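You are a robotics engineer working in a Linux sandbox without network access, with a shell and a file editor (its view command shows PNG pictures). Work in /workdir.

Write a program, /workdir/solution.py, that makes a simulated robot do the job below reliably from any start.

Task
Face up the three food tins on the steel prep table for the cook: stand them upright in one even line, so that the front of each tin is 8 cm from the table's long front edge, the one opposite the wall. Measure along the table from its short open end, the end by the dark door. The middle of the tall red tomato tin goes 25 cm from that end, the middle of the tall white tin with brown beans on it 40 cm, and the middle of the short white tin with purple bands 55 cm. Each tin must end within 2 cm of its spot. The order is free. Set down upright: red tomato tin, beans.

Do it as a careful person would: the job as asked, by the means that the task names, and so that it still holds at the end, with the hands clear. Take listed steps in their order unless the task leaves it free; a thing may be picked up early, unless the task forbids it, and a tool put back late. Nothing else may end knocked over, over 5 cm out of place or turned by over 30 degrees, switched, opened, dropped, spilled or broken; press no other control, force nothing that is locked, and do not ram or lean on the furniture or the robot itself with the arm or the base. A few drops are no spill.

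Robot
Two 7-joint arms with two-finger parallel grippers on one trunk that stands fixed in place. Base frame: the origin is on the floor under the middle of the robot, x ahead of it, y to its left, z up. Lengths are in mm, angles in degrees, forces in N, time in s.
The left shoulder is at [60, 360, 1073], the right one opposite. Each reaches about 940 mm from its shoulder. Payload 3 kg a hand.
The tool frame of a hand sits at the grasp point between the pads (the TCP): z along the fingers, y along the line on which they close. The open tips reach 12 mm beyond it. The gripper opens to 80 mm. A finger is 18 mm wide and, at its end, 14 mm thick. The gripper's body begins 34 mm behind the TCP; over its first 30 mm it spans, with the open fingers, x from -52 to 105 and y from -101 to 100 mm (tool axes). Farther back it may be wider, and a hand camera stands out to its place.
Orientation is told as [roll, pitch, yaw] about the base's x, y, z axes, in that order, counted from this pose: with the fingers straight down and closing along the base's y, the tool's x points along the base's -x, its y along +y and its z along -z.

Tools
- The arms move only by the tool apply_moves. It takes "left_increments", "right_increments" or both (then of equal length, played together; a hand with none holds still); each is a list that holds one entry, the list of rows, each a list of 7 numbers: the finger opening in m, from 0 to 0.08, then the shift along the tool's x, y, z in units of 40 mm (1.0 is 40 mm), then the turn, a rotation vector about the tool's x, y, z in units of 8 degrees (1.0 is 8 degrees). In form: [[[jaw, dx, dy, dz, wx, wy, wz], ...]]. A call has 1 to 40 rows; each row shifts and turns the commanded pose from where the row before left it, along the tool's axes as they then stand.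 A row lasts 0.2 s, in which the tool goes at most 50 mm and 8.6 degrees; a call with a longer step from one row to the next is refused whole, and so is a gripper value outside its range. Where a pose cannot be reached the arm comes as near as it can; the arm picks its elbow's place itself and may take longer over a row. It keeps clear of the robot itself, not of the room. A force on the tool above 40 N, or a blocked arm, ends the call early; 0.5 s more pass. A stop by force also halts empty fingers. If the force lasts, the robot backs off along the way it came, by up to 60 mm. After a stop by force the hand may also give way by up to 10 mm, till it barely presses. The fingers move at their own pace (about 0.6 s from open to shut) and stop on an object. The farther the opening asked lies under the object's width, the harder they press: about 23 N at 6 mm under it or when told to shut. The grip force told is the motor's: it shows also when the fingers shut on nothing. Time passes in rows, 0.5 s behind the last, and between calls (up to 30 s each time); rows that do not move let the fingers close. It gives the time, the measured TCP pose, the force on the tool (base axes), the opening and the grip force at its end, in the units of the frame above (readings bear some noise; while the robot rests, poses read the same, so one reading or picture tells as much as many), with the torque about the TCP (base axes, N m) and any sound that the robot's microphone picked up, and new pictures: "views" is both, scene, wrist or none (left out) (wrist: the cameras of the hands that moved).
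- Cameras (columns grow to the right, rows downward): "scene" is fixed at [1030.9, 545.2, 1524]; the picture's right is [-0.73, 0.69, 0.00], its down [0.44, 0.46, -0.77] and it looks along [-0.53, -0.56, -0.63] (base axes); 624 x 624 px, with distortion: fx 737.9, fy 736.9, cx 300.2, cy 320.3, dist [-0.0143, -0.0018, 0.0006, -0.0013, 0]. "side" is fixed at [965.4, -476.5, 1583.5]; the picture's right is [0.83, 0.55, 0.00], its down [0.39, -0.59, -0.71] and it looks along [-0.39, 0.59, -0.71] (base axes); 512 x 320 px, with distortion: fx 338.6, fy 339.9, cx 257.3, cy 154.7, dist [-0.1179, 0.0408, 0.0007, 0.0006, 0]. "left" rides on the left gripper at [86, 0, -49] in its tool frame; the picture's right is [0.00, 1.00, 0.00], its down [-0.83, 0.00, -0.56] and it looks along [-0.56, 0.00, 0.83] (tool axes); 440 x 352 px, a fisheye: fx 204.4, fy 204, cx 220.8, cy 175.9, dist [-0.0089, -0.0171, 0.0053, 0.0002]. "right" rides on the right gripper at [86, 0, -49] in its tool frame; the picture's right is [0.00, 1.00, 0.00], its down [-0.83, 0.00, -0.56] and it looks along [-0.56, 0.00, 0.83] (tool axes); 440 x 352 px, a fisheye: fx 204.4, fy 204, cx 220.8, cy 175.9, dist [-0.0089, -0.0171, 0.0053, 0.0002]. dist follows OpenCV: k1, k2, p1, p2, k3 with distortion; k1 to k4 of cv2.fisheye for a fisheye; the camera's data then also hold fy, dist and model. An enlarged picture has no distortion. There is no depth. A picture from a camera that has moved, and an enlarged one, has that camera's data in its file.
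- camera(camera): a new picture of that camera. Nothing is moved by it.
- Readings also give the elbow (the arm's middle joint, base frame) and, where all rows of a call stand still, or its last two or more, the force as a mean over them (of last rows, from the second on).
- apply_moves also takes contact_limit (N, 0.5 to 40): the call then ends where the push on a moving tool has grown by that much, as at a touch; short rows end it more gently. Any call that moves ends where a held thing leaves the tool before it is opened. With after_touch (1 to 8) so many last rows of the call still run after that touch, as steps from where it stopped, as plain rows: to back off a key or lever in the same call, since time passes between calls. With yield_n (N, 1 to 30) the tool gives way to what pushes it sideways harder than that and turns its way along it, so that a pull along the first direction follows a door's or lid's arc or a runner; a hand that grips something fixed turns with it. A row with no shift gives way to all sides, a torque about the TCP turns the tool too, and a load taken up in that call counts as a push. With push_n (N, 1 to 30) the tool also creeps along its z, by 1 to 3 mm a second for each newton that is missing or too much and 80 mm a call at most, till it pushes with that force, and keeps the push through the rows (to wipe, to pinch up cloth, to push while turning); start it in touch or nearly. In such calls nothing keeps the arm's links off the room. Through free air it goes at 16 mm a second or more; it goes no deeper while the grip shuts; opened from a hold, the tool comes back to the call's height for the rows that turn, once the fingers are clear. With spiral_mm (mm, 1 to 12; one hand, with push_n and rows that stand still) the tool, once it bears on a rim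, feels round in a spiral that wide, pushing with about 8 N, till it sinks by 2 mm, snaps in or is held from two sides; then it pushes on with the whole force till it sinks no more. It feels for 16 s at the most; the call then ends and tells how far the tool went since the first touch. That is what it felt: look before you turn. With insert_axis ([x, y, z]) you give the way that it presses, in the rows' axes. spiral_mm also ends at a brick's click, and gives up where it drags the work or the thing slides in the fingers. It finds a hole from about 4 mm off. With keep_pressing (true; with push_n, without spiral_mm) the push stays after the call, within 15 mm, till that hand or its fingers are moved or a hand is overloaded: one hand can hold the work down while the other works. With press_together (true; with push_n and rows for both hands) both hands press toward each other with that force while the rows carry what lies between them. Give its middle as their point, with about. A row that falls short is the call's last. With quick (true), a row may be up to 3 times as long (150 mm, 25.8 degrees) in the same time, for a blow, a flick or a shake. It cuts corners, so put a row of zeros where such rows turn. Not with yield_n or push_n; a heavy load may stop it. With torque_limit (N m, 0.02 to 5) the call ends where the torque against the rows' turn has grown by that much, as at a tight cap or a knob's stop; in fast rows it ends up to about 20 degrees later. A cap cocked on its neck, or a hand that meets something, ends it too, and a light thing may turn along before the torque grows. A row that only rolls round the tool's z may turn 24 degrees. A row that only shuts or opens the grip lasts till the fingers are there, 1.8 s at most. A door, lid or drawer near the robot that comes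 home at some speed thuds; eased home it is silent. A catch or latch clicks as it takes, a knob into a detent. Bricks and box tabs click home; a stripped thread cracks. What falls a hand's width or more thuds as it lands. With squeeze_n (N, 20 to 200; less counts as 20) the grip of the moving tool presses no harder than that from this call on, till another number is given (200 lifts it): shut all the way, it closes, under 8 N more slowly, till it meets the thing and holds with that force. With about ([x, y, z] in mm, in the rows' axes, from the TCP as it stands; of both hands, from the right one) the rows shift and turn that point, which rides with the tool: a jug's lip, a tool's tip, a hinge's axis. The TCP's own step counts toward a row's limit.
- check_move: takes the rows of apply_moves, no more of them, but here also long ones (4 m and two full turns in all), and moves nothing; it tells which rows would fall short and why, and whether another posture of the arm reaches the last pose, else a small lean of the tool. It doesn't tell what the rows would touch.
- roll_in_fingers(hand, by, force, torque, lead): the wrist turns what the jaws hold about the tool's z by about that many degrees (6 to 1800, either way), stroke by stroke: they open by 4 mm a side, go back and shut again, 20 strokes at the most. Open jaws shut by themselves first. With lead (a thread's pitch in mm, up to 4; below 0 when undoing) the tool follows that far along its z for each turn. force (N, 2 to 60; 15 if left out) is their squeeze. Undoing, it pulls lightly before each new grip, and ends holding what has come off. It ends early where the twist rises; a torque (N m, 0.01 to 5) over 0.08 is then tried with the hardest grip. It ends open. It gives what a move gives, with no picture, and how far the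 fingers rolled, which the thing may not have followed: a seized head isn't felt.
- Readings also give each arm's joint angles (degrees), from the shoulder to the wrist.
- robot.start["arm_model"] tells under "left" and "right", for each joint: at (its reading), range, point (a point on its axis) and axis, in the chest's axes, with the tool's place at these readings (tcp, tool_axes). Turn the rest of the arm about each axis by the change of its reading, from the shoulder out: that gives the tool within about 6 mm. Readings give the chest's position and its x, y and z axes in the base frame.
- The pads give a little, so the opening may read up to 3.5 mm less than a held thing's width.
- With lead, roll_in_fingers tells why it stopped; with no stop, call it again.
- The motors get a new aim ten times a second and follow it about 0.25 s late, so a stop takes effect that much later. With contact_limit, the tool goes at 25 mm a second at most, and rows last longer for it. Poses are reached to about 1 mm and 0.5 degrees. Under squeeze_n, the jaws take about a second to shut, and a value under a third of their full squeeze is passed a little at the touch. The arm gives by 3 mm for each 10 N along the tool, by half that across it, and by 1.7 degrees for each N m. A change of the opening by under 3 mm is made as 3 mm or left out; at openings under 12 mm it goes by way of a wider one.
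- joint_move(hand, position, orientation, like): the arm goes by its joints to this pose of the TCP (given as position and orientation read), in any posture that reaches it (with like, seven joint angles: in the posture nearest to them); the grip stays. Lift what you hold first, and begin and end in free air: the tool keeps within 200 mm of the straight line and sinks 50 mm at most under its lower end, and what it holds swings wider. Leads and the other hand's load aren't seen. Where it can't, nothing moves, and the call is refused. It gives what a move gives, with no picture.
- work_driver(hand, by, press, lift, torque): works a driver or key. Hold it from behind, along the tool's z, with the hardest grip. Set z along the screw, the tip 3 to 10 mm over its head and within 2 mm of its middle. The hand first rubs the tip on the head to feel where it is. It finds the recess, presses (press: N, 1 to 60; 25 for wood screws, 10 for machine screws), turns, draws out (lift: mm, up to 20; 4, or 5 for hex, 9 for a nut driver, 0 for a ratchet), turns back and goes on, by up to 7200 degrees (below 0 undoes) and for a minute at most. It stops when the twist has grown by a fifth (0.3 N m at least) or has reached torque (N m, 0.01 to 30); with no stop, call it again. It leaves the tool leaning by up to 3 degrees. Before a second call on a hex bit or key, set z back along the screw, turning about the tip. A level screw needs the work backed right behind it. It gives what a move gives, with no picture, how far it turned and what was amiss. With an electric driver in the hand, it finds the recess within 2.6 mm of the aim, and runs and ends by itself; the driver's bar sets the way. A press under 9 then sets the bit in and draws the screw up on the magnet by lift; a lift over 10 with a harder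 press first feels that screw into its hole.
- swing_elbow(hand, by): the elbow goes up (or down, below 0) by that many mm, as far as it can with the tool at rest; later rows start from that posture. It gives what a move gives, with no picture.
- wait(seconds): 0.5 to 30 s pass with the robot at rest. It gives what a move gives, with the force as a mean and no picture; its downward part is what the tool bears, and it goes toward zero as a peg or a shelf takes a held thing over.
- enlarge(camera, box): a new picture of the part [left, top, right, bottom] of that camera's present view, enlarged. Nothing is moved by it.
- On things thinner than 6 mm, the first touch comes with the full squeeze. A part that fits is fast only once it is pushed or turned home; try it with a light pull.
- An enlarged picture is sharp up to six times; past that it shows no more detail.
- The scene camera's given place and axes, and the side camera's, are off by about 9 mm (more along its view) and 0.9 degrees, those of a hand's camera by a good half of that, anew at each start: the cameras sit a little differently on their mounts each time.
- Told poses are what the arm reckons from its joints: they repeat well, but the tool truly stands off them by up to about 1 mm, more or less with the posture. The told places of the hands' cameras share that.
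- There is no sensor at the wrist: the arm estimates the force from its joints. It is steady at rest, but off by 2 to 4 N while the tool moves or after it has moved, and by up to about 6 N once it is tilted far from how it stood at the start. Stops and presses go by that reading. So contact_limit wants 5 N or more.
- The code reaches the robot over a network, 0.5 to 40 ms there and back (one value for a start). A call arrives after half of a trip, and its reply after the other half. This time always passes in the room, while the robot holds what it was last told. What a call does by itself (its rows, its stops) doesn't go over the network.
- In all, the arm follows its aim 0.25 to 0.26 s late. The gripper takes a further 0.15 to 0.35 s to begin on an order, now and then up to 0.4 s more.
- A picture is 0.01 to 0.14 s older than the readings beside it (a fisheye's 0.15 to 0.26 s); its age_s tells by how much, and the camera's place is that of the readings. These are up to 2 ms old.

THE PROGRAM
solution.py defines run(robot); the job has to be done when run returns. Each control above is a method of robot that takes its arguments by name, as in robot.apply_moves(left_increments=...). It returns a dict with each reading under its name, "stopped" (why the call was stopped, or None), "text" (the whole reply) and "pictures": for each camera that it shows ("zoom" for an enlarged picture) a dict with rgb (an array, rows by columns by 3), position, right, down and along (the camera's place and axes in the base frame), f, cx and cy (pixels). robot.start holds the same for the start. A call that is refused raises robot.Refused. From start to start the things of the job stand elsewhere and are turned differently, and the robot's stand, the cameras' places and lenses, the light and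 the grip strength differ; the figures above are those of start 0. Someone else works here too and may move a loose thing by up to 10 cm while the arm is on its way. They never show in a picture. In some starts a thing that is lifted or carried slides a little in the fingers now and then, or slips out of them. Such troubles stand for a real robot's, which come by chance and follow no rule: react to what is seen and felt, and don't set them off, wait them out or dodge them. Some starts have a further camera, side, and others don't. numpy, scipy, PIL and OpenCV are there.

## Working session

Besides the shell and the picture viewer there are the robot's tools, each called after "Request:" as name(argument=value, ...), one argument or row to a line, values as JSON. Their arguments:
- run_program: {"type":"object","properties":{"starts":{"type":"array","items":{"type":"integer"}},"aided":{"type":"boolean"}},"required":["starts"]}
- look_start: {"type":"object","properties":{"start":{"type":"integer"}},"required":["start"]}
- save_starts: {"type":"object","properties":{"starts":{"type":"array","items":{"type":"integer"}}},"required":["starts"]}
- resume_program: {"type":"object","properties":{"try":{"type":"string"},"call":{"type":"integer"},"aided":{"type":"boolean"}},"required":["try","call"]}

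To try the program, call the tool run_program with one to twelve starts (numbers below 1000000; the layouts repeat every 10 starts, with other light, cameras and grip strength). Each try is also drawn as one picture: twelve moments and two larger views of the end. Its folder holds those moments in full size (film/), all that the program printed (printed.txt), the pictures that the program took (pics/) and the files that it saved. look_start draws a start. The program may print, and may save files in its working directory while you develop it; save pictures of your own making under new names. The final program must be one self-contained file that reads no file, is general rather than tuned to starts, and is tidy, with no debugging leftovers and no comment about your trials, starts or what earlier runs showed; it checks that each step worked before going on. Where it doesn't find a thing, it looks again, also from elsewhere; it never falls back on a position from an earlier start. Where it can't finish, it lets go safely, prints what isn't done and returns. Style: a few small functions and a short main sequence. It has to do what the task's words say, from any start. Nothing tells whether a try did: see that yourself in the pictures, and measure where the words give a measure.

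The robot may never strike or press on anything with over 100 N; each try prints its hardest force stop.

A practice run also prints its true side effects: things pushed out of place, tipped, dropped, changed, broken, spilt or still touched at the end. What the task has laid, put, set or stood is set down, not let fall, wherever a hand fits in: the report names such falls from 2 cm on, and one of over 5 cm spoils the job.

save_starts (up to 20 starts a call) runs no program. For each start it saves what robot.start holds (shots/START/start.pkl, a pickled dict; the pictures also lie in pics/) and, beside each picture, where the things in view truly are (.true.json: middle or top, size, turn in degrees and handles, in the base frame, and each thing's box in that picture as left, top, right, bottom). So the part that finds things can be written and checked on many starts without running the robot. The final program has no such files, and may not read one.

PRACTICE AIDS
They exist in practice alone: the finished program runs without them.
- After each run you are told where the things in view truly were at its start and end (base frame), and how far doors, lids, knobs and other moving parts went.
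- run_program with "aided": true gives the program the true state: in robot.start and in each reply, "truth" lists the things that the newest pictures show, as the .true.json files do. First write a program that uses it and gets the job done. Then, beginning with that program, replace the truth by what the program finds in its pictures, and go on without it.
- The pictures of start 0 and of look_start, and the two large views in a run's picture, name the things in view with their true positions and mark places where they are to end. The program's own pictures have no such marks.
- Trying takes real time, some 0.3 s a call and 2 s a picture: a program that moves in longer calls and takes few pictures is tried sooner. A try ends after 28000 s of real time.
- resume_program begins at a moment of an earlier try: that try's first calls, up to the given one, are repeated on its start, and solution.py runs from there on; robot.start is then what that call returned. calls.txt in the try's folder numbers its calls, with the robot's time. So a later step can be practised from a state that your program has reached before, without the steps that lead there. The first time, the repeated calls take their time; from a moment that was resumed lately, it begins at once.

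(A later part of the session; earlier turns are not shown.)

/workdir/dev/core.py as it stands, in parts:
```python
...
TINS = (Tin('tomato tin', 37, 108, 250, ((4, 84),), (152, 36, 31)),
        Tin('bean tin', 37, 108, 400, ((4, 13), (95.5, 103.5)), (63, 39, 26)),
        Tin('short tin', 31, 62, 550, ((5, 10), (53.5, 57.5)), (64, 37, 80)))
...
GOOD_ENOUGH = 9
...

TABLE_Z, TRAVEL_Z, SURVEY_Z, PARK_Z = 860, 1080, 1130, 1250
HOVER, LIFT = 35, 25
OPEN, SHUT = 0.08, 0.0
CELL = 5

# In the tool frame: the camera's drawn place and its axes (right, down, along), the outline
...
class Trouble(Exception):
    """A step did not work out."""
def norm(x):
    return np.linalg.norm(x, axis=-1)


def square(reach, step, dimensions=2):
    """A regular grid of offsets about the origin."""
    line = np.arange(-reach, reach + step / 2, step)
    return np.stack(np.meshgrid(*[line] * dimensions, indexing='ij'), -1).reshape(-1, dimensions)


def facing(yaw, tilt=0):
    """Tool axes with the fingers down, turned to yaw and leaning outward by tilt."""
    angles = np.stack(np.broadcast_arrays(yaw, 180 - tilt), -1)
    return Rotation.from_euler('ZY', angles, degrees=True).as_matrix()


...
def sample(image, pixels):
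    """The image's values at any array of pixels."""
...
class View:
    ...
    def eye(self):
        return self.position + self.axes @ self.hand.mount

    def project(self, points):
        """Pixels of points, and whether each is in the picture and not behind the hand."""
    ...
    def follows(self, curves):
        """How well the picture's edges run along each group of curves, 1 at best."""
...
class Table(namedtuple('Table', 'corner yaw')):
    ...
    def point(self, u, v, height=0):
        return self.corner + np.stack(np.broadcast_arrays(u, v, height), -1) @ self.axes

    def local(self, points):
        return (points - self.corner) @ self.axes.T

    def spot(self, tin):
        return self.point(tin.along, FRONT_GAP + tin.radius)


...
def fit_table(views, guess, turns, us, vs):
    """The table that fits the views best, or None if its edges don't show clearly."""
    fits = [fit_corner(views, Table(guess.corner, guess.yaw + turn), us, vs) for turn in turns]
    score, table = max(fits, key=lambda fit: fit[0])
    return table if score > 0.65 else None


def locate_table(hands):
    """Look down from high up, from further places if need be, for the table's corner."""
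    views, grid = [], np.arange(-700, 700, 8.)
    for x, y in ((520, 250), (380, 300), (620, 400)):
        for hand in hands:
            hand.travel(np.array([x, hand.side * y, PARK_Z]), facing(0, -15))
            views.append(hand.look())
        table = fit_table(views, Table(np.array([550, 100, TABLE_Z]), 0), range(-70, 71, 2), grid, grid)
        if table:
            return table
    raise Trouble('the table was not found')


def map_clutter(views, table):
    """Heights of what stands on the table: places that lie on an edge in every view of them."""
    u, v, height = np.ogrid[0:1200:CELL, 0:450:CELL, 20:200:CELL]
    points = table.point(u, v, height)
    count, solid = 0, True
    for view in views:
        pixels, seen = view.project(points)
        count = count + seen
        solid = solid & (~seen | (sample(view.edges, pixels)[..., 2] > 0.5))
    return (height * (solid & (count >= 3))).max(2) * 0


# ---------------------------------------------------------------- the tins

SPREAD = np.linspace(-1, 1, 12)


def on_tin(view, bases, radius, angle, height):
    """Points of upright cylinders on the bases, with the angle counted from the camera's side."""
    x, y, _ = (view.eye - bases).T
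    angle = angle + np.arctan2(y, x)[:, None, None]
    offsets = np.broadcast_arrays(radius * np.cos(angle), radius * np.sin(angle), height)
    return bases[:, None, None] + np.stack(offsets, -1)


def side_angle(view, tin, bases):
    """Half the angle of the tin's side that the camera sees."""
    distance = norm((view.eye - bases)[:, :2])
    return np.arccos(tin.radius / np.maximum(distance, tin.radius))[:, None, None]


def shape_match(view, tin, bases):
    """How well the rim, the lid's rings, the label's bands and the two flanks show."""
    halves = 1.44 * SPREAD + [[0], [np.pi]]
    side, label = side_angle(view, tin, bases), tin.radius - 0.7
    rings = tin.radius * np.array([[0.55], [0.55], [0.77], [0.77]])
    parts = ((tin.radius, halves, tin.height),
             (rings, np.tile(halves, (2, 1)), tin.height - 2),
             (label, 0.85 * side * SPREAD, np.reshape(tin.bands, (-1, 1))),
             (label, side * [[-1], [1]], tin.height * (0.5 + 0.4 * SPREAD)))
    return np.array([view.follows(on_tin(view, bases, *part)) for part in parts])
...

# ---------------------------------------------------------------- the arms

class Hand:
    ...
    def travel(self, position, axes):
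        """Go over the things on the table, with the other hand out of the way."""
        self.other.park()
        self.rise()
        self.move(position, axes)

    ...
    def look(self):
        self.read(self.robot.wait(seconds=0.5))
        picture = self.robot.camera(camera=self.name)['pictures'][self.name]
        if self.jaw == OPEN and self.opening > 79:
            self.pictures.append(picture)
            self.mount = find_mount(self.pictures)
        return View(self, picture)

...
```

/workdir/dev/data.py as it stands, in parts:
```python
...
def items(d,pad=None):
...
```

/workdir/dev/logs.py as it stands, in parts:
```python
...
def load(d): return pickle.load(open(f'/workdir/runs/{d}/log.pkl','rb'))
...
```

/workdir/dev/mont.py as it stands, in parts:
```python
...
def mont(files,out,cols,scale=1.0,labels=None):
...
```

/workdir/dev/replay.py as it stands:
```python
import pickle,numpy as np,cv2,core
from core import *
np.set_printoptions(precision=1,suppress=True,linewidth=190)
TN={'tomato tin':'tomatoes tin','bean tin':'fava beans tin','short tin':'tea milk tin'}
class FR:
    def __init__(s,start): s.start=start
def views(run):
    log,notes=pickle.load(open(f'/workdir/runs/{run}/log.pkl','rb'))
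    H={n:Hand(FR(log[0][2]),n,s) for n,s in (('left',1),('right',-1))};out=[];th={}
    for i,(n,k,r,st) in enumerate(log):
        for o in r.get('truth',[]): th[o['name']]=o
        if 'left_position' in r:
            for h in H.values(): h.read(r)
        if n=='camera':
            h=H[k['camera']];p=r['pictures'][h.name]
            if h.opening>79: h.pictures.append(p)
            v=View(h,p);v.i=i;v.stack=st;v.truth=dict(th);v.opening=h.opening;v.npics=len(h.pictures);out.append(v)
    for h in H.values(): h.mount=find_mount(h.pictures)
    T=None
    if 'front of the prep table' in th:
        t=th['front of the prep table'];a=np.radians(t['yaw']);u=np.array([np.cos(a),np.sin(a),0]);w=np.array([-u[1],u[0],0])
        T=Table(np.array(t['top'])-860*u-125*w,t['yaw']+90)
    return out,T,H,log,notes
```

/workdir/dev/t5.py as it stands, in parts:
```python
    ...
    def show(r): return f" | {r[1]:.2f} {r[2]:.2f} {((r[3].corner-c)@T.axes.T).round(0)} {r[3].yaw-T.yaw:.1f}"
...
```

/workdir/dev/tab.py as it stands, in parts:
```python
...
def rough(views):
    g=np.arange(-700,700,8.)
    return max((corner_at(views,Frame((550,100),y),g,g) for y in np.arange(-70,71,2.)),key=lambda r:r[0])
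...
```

```bash
cd /workdir/dev && cat t15.py t11.py mont.py; ls /workdir/runs/006_start20; ls /workdir/runs/006_start20/film
```

```text
from replay import *
from mont import mont
import sys,time
SV=pickle.load(open('surveys.pkl','rb'))
def clutter(views,table,thr,grow):
    u, v, height = np.ogrid[0:1200:CELL, 0:450:CELL, 20:200:CELL]
    points = table.point(u, v, height)
    count, solid = 0, True
    for view in views:
        pixels, seen = view.project(points)
        e=ndimage.maximum_filter(view.edges[...,2],grow)
        count = count + seen
        solid = solid & (~seen | (sample(e, pixels) > thr))
    return (height * (solid & (count >= 3))).max(2)
def draw(h,T,th):
    im=cv2.applyColorMap((h*1.27).astype(np.uint8),cv2.COLORMAP_JET);im[h==0]=255
    im=cv2.resize(im.transpose(1,0,2)[::-1],None,fx=2.4,fy=2.4,interpolation=cv2.INTER_NEAREST).copy()
    for n,r in (('tomatoes tin',37),('fava beans tin',37),('tea milk tin',31),('steel tumbler',37),('yoghurt jug',57),('roti maker switch',20)):
        if n in th:
            p=T.local(np.array(th[n]['centre']));cv2.circle(im,(int(p[0]*.48),int((450-p[1])*.48)),int(r*.48),(0,0,0),1)
    return im
if __name__=='__main__':
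  ims=[];lab=[]
  for s in (20,21,23,25,26,28):
    S,T=SV[s]
    for thr,grow in ((.5,1),(.3,1),(.5,3)):
        t=time.time();h=clutter(S,T,thr,grow);ims.append(draw(h,T,S[-1].truth));lab.append(f'{s} {thr} {grow}')
  print(time.time()-t)
  mont(ims,'m.png',3,1,lab)
from replay import *
from multiprocessing import Pool
def one(s):
    V,T,H,log,notes=views(f'006_start{s}');out=[]
    S=[v for v in V if 'survey' in v.stack and 'view_from' in v.stack]
    for q in range(0,min(len(S)-6,28),7):
        vs=S[q:q+7];th=vs[-1].truth
        bases=T.point(*np.ogrid[40:1150:4,30:400:4])
        for tin in TINS:
            M=[];W=[]
            for v in vs:
                top=bases+[0,0,tin.height];near=(norm((bases-v.eye)[...,:2])<330)
                w=(v.project(top)[1]&near)/(norm(top-v.eye)/300)**2
                m=np.zeros(w.shape);m[w>0]=shape_match(v,tin,bases[w>0]).mean(0);M.append(m);W.append(w)
            M,W=np.array(M),np.array(W)
            for mode in (1,3):
                sc=(ndimage.maximum_filter(M,(1,mode,mode))*W).sum(0)/(W.sum(0)+.5)
                sc=ndimage.gaussian_filter(sc,.6) if mode==3 else sc
                pk=np.where(sc==ndimage.maximum_filter(sc,9),sc,0).ravel()
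                for j in np.argsort(-pk)[:6]:
                    b=bases.reshape(-1,3)[j];w=W.reshape(7,-1)[:,j];L=[];L2=[];st=[]
                    for v in vs:
                        L.append(label_match(v,tin,b));st.append(np.arctan2(norm((v.eye-b)[:2])-tin.radius,v.eye[2]-860-tin.height))
                    near=min((norm(np.array(o['centre'][:2])-b[:2]),n) for n,o in th.items() if 'centre' in o)
                    out.append(dict(s=s,q=q,mode=mode,tin=tin.name,b=b,sc=pk[j],w=w,L=np.array(L),st=np.array(st),near=near,err=b[:2]-np.array(th[TN[tin.name]]['centre'][:2])))
    return out
if __name__=='__main__':
    cv2.setNumThreads(1)
    with Pool(2) as P: R=sum(P.map(one,range(20,30),1),[])
    pickle.dump(R,open('rows2.pkl','wb'))
import sys,cv2,numpy as np
def mont(files,out,cols,scale=1.0,labels=None):
    ims=[cv2.imread(f) if isinstance(f,str) else f for f in files]
    ims=[cv2.resize(i,None,fx=scale,fy=scale,interpolation=cv2.INTER_AREA if scale<1 else cv2.INTER_CUBIC) for i in ims]
    h=max(i.shape[0] for i in ims);w=max(i.shape[1] for i in ims)
    rows=(len(ims)+cols-1)//cols
    M=np.zeros((rows*h,cols*w,3),np.uint8)
    for k,i in enumerate(ims):
        r,c=divmod(k,cols);M[r*h:r*h+i.shape[0],c*w:c*w+i.shape[1]]=i
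        cv2.putText(M,str(labels[k] if labels else k),(c*w+3,r*h+16),0,0.55,(0,255,255),2)
    cv2.imwrite(out,M)
calls.txt
film
film.png
log.pkl
pics
printed.txt
solution.py
00_0s.png
01_26s.png
02_63s.png
03_90s.png
04_114s.png
05_145s.png
06_190s.png
07_237s.png
08_296s.png
09_370s.png
10_457s.png
11_539s.png
```

View /workdir/start0/pics/000_scene.png

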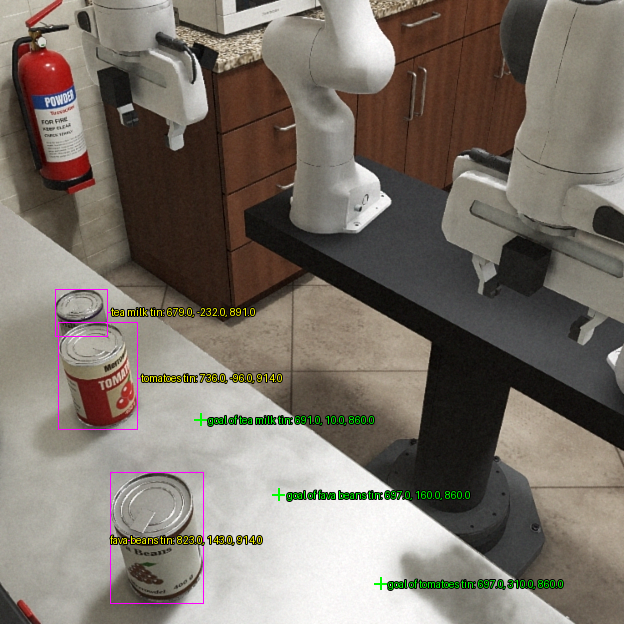

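```bash
cd /workdir/dev && cp core.py core_v1.py && python - <<'EOF'
s=open('core.py').read()
a=s.index('def map_clutter'); b=s.index('# ---------------------------------------------------------------- the arms')
s=s[:a]+'''def map_clutter(views, table):
    """The cells of the table top that no view shows as part of the plain, open steel."""
    points, bare = table.point(*CELLS), False
    for view in views:
        pixels, seen = view.project(points)
        busy = ndimage.maximum_filter(view.edges[..., 2], 5)
        parts, _ = ndimage.label(seen & (sample(busy, pixels) < 0.35))
        front_sizes = np.bincount(parts[:, :100 // CELL].ravel(), minlength=2)
        bare = bare | (parts == 1 + front_sizes[1:].argmax())
    bare[:3] = bare[:, :3] = True
    return ~ndimage.binary_dilation(bare, iterations=2)


# ---------------------------------------------------------------- the tins

def on_tin(view, bases, radius, angle, height):
    """Points of upright cylinders on the bases, with the angle counted from the camera's side."""
    x, y, _ = (view.eye - bases).T
    angle = angle + np.arctan2(y, x)[:, None, None]
    offsets = np.broadcast_arrays(radius * np.cos(angle), radius * np.sin(angle), height)
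    return bases[:, None, None] + np.stack(offsets, -1)


def side_angle(view, tin, bases):
    """Half the angle of the tin's side that the camera sees."""
    distance = norm((view.eye - bases)[:, :2])
    return np.arccos(tin.radius / np.maximum(distance, tin.radius))[:, None, None]


def sight(view, tin, bases):
    """How much a view counts for a tin at each base: the nearer, the more."""
    lids = bases + [0, 0, tin.height]
    seen = view.project(lids)[1] & (norm((lids - view.eye)[..., :2]) < 330)
    return seen / (norm(lids - view.eye) / 300) ** 2


def outline_match(view, tin, bases):
    """How well the rim, the lid's rings, the label's bands and the two flanks show."""
    halves = 1.44 * SPREAD + [[0], [np.pi]]
    side, label = side_angle(view, tin, bases), tin.radius - 0.7
    rings = tin.radius * np.array([[0.55], [0.55], [0.77], [0.77]])
    parts = ((tin.radius, halves, tin.height),
             (rings, np.tile(halves, (2, 1)), tin.height - 2),
             (label, 0.85 * side * SPREAD, np.reshape(tin.bands, (-1, 1))),
             (label, side * [[-1], [1]], tin.height * (0.5 + 0.4 * SPREAD)))
    return np.mean([view.follows(on_tin(view, bases, *part)) for part in parts], 0)


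def shape_match(views, tin, bases):
    """The outline's match at each base, pooled over the views."""
    total, weights = np.zeros(bases.shape[:-1]), 0.5
    for view in views:
        weight = sight(view, tin, bases)
        if weight.any():
            total[weight > 0] += weight[weight > 0] * outline_match(view, tin, bases[weight > 0])
        weights = weights + weight
    return total / weights


def unwrap(view, tin, bases):
    """The colours on the near side of a tin at each base, in rows 2 mm apart."""
    angles = 0.75 * side_angle(view, tin, bases) * SPREAD
    points = on_tin(view, bases, tin.radius - 0.7, angles, np.arange(2., tin.height + 1, 2)[:, None])
    return sample(view.colours, view.project(points)[0])


def label_match(views, tin, base):
    """How much of the tin's own colour its bands show against the rest of the label."""
    heights = np.arange(2., tin.height + 1, 2)
    banded = np.any([(heights > low - 5) & (heights < high + 5) for low, high in tin.bands], 0)
    hue = np.log(np.add(tin.colour, 12))
    hue -= hue.mean()
    total, weights = 0, 1e-3
    for view in views:
        tint = unwrap(view, tin, base[None])[0].mean(1) @ hue / (hue @ hue)
        out = view.eye - base
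        slant = np.arctan2(norm(out[:2]) - tin.radius, out[2] - tin.height)
        weight = sight(view, tin, base) * np.clip(slant, 0, 1) ** 2
        total += weight * 2 * (tint[banded] - np.median(tint[~banded])).sum() / np.diff(tin.bands).sum()
        weights += weight
    return total / weights


def find_tin(views, tin, grid, least, allowed=True):
    """The base of the tin, searched for on a grid of places, or None if nothing fits well enough."""
    scores = allowed * shape_match(views, tin, grid)
    peaks = np.where(scores == ndimage.maximum_filter(scores, 9), scores, 0)
    found = None
    for base in grid.reshape(-1, 3)[np.argsort(-peaks, None)[:6]]:
        for step in (1.2, 0.3):
            tried = base + square(3 * step, step) @ np.eye(2, 3)
            shapes = shape_match(views, tin, tried)
            base = tried[shapes.argmax()]
        label = label_match(views, tin, base)
        score = shapes.max() + min(label, 0.3)
        if label > 0.05 and score > least:
            found, least = base, score
    return found


def slid_by(before, now, tin, hold):
    """How far the held tin has sunk in the fingers from one view to another."""
    drops = np.arange(0., LIFT + 5)
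    first = unwrap(before, tin, (before.position - hold)[None])
    later = unwrap(now, tin, now.position - hold - drops[:, None] * [0, 0, 1])
    first, later = (ndimage.gaussian_filter1d(label, 1, 1, order=1) for label in (first, later))
    return drops[abs(later - first).mean((1, 2, 3)).argmin()]


class Scene:
    """What is known of the table and of the things on it."""

    def __init__(self, hands):
        self.hands, self.places, self.surveys = hands, {}, 0
        self.table, self.clutter = None, True

    def view_from(self, position, yaw):
        hand = min(self.hands, key=lambda hand: norm(position - hand.shoulder))
        out = position - hand.shoulder
        hand.travel(hand.shoulder + out * min(1, 690 / norm(out)), facing(yaw, -10))
        return hand.look()

    def survey(self):
        """Look along the table from a zigzag of places, which differs from one time to the next."""
        self.places = {}
        table = self.table or locate_table(self.hands)
        shift, self.surveys = 50 * (self.surveys % 3), self.surveys + 1
        stops = [table.point(60 + shift + 150 * i, 110 + 100 * (i % 2), SURVEY_HEIGHT) for i in range(7)]
        views = [self.view_from(stop, table.yaw) for stop in stops]
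        self.table = self.table or refine_table(views, table)
        self.read(views)

    def read(self, views):
        """Find the tins and the clutter. What a tin hides is taken to be as it was last seen."""
        clutter = map_clutter(views, self.table)
        for tin in TINS:
            room = ~np.any([self.footprint(other, tin.radius - 8) for other in self.places], 0)
            place = find_tin(views, tin, self.table.point(*CELLS), 0.45, room)
            if place is not None:
                self.places[tin] = place
                clutter &= ~self.footprint(tin, 12) & (self.clutter | ~self.footprint(tin, tin.height))
        self.clutter = clutter

    def footprint(self, tin, margin=0):
        return norm(self.table.point(*CELLS) - self.places[tin]) < tin.radius + margin

    def misplaced(self):
        return [tin for tin in TINS if tin not in self.places
                or norm(self.places[tin] - self.table.spot(tin)) > GOOD_ENOUGH]

    def clearance(self, but):
        """A function that gives the distance from points to all things but one tin."""
        heights = CLUTTER_HEIGHT * self.clutter
        for tin in set(self.places) - {but}:
            heights = np.maximum(heights, tin.height * self.footprint(tin))
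        room = ndimage.distance_transform_edt(heights[..., None] <= np.arange(0, 160, CELL), CELL)

        def distance(points):
            cells = np.moveaxis(self.table.local(points) / CELL, -1, 0)
            return ndimage.map_coordinates(room, cells, order=1, mode='nearest')
        return distance


'''+s[b:]
s=s.replace('''    raise Trouble('the table was not found')
''','''    raise Trouble('the table was not found')


def refine_table(views, rough):
    """Fit the table closely to the views that were taken from over it."""
    above = [view for view in views if rough.local(view.eye)[1] > 0]
    table = above and fit_table(above, rough, np.arange(-4, 4.1, 0.25),
                                np.arange(-70, 670, 2.), np.arange(-70, 350, 2.))
    if not table:
        raise Trouble("the table's edges did not show clearly")
    return table
''')
s=s.replace('''TABLE_Z, TRAVEL_Z, SURVEY_Z, PARK_Z = 860, 1080, 1130, 1250
HOVER, LIFT = 35, 25
OPEN, SHUT = 0.08, 0.0
CELL = 5
''','''TABLE_Z, TRAVEL_Z, PARK_Z = 860, 1080, 1250
SURVEY_HEIGHT, CLUTTER_HEIGHT, HOVER, LIFT = 270, 100, 35, 25
OPEN, SHUT = 0.08, 0.0
CELL = 4
CELLS = np.ogrid[0:1200:CELL, 0:440:CELL]
SPREAD = np.linspace(-1, 1, 12)
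''')
open('core.py','w').write(s)
EOF
cat > t20.py <<'EOF'
from replay import *
import time,sys
from multiprocessing import Pool
def one(run):
    V,T,H,log,notes=views(run);out=[]
    S=[v for v in V if 'survey' in v.stack and 'view_from' in v.stack]
    sc=Scene(None);sc.table=T
    for q in range(0,min(len(S)-6,21),7):
        vs=S[q:q+7];th=vs[-1].truth;sc.places={};t=time.process_time();sc.read(vs);t=time.process_time()-t
        line=f'{run} {q} {t:.0f}s '
        for tin in TINS:
            c=np.array(th[TN[tin.name]]['centre']);c[2]=860
            if tin in sc.places:
                b=sc.places[tin];line+=f'| {T.local(b)[:2]-T.local(c)[:2]} {shape_match(vs,tin,b[None])[0]:.2f} {label_match(vs,tin,b):.2f} '
            else: line+='| MISSED '
        out.append((line,sc.clutter,T,th))
    return out
if __name__=='__main__':
    cv2.setNumThreads(1)
    with Pool(2) as P: R=sum(P.map(one,sys.argv[1:],1),[])
    print('\n'.join(r[0] for r in R));pickle.dump(R,open('r20.pkl','wb'))
EOF
time python t20.py 006_start2{0..9}
```

```text
006_start20 0 5s | [1.9 1.8] 0.56 0.43 | [-0.1  0.1] 0.54 0.48 | [2.7 1.9] 0.48 0.26 
006_start21 0 4s | [1.1 1.5] 0.53 0.47 | [1.7 1.9] 0.55 0.15 | [1.  1.7] 0.39 0.32 
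006_start21 7 4s | [3.5 1.4] 0.41 0.36 | [1.3 2. ] 0.56 0.23 | [1.2 1.9] 0.42 0.34 
006_start21 14 4s | [2.5 0.3] 0.58 0.35 | [-0.  1.] 0.54 0.28 | [0.4 1.5] 0.47 0.40 
006_start22 0 4s | [0.4 1.2] 0.54 0.38 | [1.2 2.3] 0.57 0.22 | [-2.9 -1.6] 0.38 0.28 
006_start22 7 4s | [ 0.6 -0.2] 0.42 0.31 | [1.8 2.6] 0.56 0.20 | [1.3 0.1] 0.29 0.27 
006_start23 0 5s | [1.8 0.9] 0.59 0.50 | [3.3 0.4] 0.54 0.27 | [3.3 2.5] 0.47 0.25 
006_start24 0 4s | [ 0.8 -0.8] 0.53 0.42 | [-0.3 -2.9] 0.48 0.22 | [-1.   0.8] 0.43 0.24 
006_start24 7 4s | [-1.4 -6.1] 0.41 0.42 | [ 0.1 -0.8] 0.51 0.27 | [-1.  -2.8] 0.44 0.26 
006_start24 14 4s | [-0.6 -1.2] 0.57 0.40 | [-0.4  0.1] 0.60 0.14 | [-2.7 -0.3] 0.42 0.21 
006_start25 0 5s | [0.3 2.8] 0.56 0.39 | [0.5 2. ] 0.54 0.29 | [0.  1.5] 0.29 0.24 
006_start25 7 5s | [-1.6  3.5] 0.41 0.36 | [-3.2 -2.4] 0.46 0.21 | [2.2 2.7] 0.42 0.21 
006_start25 14 5s | [0.2 5.4] 0.62 0.32 | [-0.6  4.1] 0.55 0.24 | [1.1 4.5] 0.48 0.20 
006_start26 0 5s | [1.7 1.7] 0.60 0.42 | [ 3.2 -0.2] 0.55 0.34 | [-0.5  0.5] 0.37 0.33 
006_start26 7 4s | [-0.1  2.2] 0.38 0.40 | [1.5 1.2] 0.59 0.25 | [-2. -2.] 0.49 0.28 
006_start26 14 4s | [-0.1  2.8] 0.57 0.44 | [2.5 0.6] 0.58 0.21 | [-1.1  0.2] 0.53 0.26 
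006_start27 0 4s | [-3.5  0.7] 0.57 0.50 | [-1.3  3. ] 0.54 0.36 | [-1.6  1.5] 0.47 0.24 
006_start28 0 4s | [1.4 1.9] 0.53 0.33 | [1.3 1.9] 0.54 0.29 | [2.  2.5] 0.42 0.18 
006_start28 7 4s | [2.7 1.6] 0.58 0.31 | [3.6 2.3] 0.54 0.22 | [3.2 2.7] 0.44 0.16 
006_start28 14 5s | [2.1 2.4] 0.58 0.29 | [3.4 1.9] 0.50 0.23 | [2.8 2.3] 0.43 0.19 
006_start29 0 4s | [1.  0.9] 0.58 0.38 | [0.3 2.5] 0.58 0.22 | [-1.8 -2.4] 0.42 0.22 
006_start29 7 4s | [-1.9 -0.9] 0.39 0.39 | [-1.2  3.1] 0.57 0.16 | [-1.7  3.8] 0.32 0.25 
006_start29 14 4s | [-0.   1.2] 0.60 0.40 | [0.  3.3] 0.62 0.17 | [3.  1.3] 0.50 0.26 
real	1m2.529s
user	1m53.083s
sys	0m6.946s
```

```bash
cd /workdir/dev && cat > t21.py <<'EOF'
from replay import *
from mont import mont
def draw(h,T,th,route=None):
    im=np.where(h[...,None],np.uint8([200,120,120]),np.uint8([255,255,255]))
    im=cv2.resize(im.transpose(1,0,2)[::-1],None,fx=1.6,fy=1.6,interpolation=cv2.INTER_NEAREST).copy()
    for n,r in (('tomatoes tin',37),('fava beans tin',37),('tea milk tin',31),('steel tumbler',37),('yoghurt jug',57),('roti maker switch',20)):
        if n in th:
            p=T.local(np.array(th[n]['centre']));cv2.circle(im,(int(p[0]*.4),int((440-p[1])*.4)),int(r*.4),(0,0,200) if 'tin' in n else (0,0,0),1)
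    if route is not None:
        p=T.local(np.array(route));cv2.polylines(im,[np.int32(np.c_[p[:,0]*.4,(440-p[:,1])*.4])],False,(0,160,0),2)
    return im
if __name__=='__main__':
    R=pickle.load(open('r20.pkl','rb'))
    mont([draw(*r[1:]) for r in R],'m.png',3,1,[r[0][:15] for r in R])
EOF
python t21.py
```

```text
(no output)
```

View /workdir/dev/m.png

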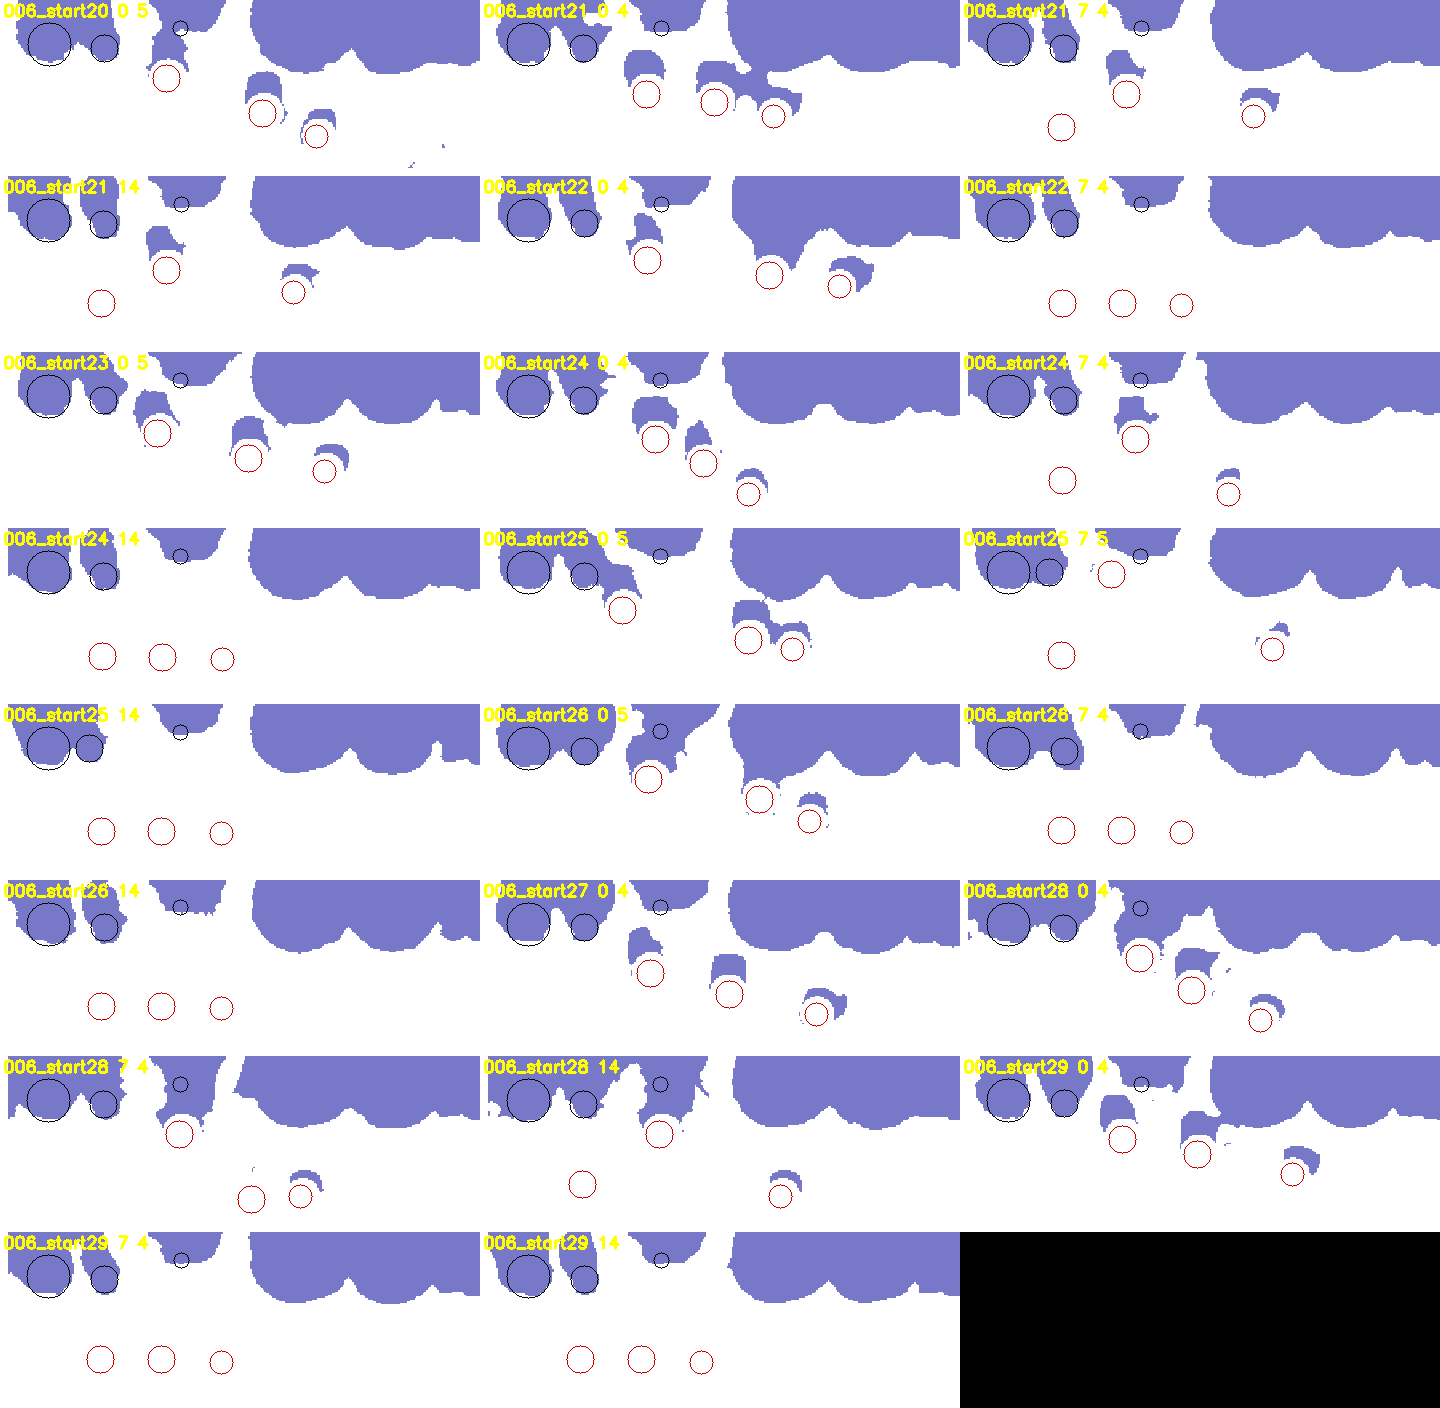

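```bash
cd /workdir/dev && cat > t22.py <<'EOF'
from replay import *
SV=pickle.load(open('surveys.pkl','rb'))
for s,(S,T) in SV.items():
    o=[]
    for v in S:
        p=T.point(*np.ogrid[30:1100:4,20:60:4]);px,seen=v.project(p)
        b=sample(ndimage.maximum_filter(v.edges[...,2],5),px)[seen]
        o.append(f'{v.hand.name[0]}{np.median(b):.2f}/{np.percentile(b,80):.2f}/{v.picture["rgb"].mean():.0f}')
    print(s,*o)
EOF
python t22.py
cat > t23.py <<'EOF'
from replay import *
from multiprocessing import Pool
def close(v,tin,T,near):
    u,w,_=T.local(near);return T.point(*np.ogrid[u-18:u+19:2,w-18:w+19:2])
def one(run):
    V,T,H,log,notes=views(run);out=[];rng=np.random.default_rng(0)
    for v in V:
        if 'line_up' not in v.stack or 'track' in v.stack: continue
        n=[x for x in notes if x['n']<=v.i][-1];tin=[t for t in TINS if t.name==n['tin']][0]
        c=np.array(v.truth[TN[tin.name]]['centre']);c[2]=860
        d=norm((c-v.position)[:2])
        for k in range(4):
            a=rng.uniform(0,6.3);off=(rng.uniform(0,8) if k==0 else rng.uniform(25,100))*np.array([np.cos(a),np.sin(a),0])
            if k==0 and d>20: off=np.r_[(v.position-c)[:2],0]
            b=find_tin([v],tin,close(v,tin,T,c+off),0)
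            if b is None: out.append((run,v.i,tin.name,k,d,norm(off),99,0,0));continue
            out.append((run,v.i,tin.name,k,d,norm(off),norm(b-c),shape_match([v],tin,b[None])[0],label_match([v],tin,b)))
    return out
if __name__=='__main__':
    cv2.setNumThreads(1)
    with Pool(2) as P: R=sum(P.map(one,[f'006_start{s}' for s in range(20,30)],1),[])
    for tin in TINS:
        tr=np.array([r[6:] for r in R if r[2]==tin.name and r[3]==0 and r[4]<20]);fa=np.array([r[6:] for r in R if r[2]==tin.name and r[5]>20 and r[6]>5])
        f=lambda x:np.sort(x[:,1]+np.minimum(x[:,2],.3))
        print(tin.name,len(tr),'err max',tr[:,0].max().round(1),'true low',(100*f(tr)[:6]).round(),'label low',(100*np.sort(tr[:,2])[:3]).round(),'false high',(100*f(fa)[-8:]).round(),len(fa))
EOF
time python t23.py
```

```text
20 l0.18/0.25/116 l0.14/0.23/119 l0.19/0.32/121 l0.20/0.30/115 r0.19/0.31/133 r0.11/0.28/132 r0.25/0.37/130
21 l0.13/0.21/119 l0.07/0.20/117 l0.10/0.19/122 l0.07/0.15/118 r0.12/0.26/117 r0.11/0.21/120 r0.10/0.20/116
22 l0.12/0.19/135 l0.06/0.22/142 l0.10/0.17/133 l0.05/0.14/144 r0.14/0.25/142 r0.18/0.28/141 r0.19/0.27/123
23 l0.15/0.23/127 l0.09/0.21/126 l0.13/0.23/127 r0.06/0.13/161 r0.15/0.26/149 r0.16/0.24/156 r0.18/0.28/152
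24 l0.16/0.25/121 l0.10/0.26/124 l0.15/0.23/127 l0.10/0.20/137 r0.12/0.27/130 r0.11/0.22/128 r0.12/0.29/117
25 l0.13/0.22/115 l0.07/0.30/116 l0.12/0.25/115 l0.10/0.21/115 r0.01/0.06/187 r0.01/0.16/178 r0.01/0.14/179
26 l0.14/0.25/122 r0.21/0.43/136 r0.18/0.27/133 r0.14/0.26/153 r0.21/0.30/138 r0.16/0.30/145 r0.24/0.44/141
27 l0.16/0.28/119 l0.10/0.30/123 l0.15/0.24/111 r0.08/0.19/137 r0.13/0.28/140 r0.16/0.33/132 r0.12/0.24/140
28 l0.22/0.29/117 l0.19/0.28/118 l0.24/0.32/116 r0.15/0.23/136 r0.20/0.31/133 r0.21/0.35/130 r0.21/0.30/128
29 l0.13/0.23/113 l0.09/0.25/126 l0.11/0.20/110 l0.06/0.16/123 r0.13/0.25/129 r0.19/0.31/123 r0.14/0.26/116
tomato tin 74 err max 2.3 true low [93. 94. 95. 95. 96. 97.] label low [23. 24. 28.] false high [67. 68. 68. 69. 69. 69. 70. 76.] 200
bean tin 33 err max 2.7 true low [94. 94. 96. 98. 98. 98.] label low [24. 24. 29.] false high [57. 64. 66. 72. 73. 75. 76. 80.] 107
short tin 31 err max 3.1 true low [90. 93. 94. 95. 95. 96.] label low [41. 42. 42.] false high [48. 49. 49. 51. 52. 53. 59. 71.] 87
real	0m20.112s
user	0m34.734s
sys	0m2.441s
```

```bash
cd /workdir/dev && cat > t24.py <<'EOF'
from replay import *
from multiprocessing import Pool
def one(s):
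    V,T,H,log,notes=views(f'006_start{s}');out=[];ref={}
    for v in V:
        if 'carry' not in v.stack: continue
        n=[x for x in notes if x['n']<=v.i][-1];tin=[t for t in TINS if t.name==n['tin']][0]
        o=v.truth[TN[tin.name]];c=np.array(o['centre'])-[0,0,tin.height/2];drop=(v.position-n['plan'][3]-c)[2]
        if n['n'] not in ref: ref[n['n']]=(v,drop);continue
        out.append((s,v.i,tin.name,round(drop-ref[n['n']][1],1),slid_by(ref[n['n']][0],v,tin,n['plan'][3])))
    return out
if __name__=='__main__':
    cv2.setNumThreads(1)
    with Pool(2) as P: R=sum(P.map(one,range(20,30)),[])
    print(len(R));print(*[r for r in R if abs(r[3])>2 or r[4]>2],sep='\n')
EOF
time python t24.py
```

```text
117
(25, 58, 'tomato tin', np.float64(27.8), np.float64(21.0))
real	0m13.100s
user	0m19.050s
sys	0m1.978s
```

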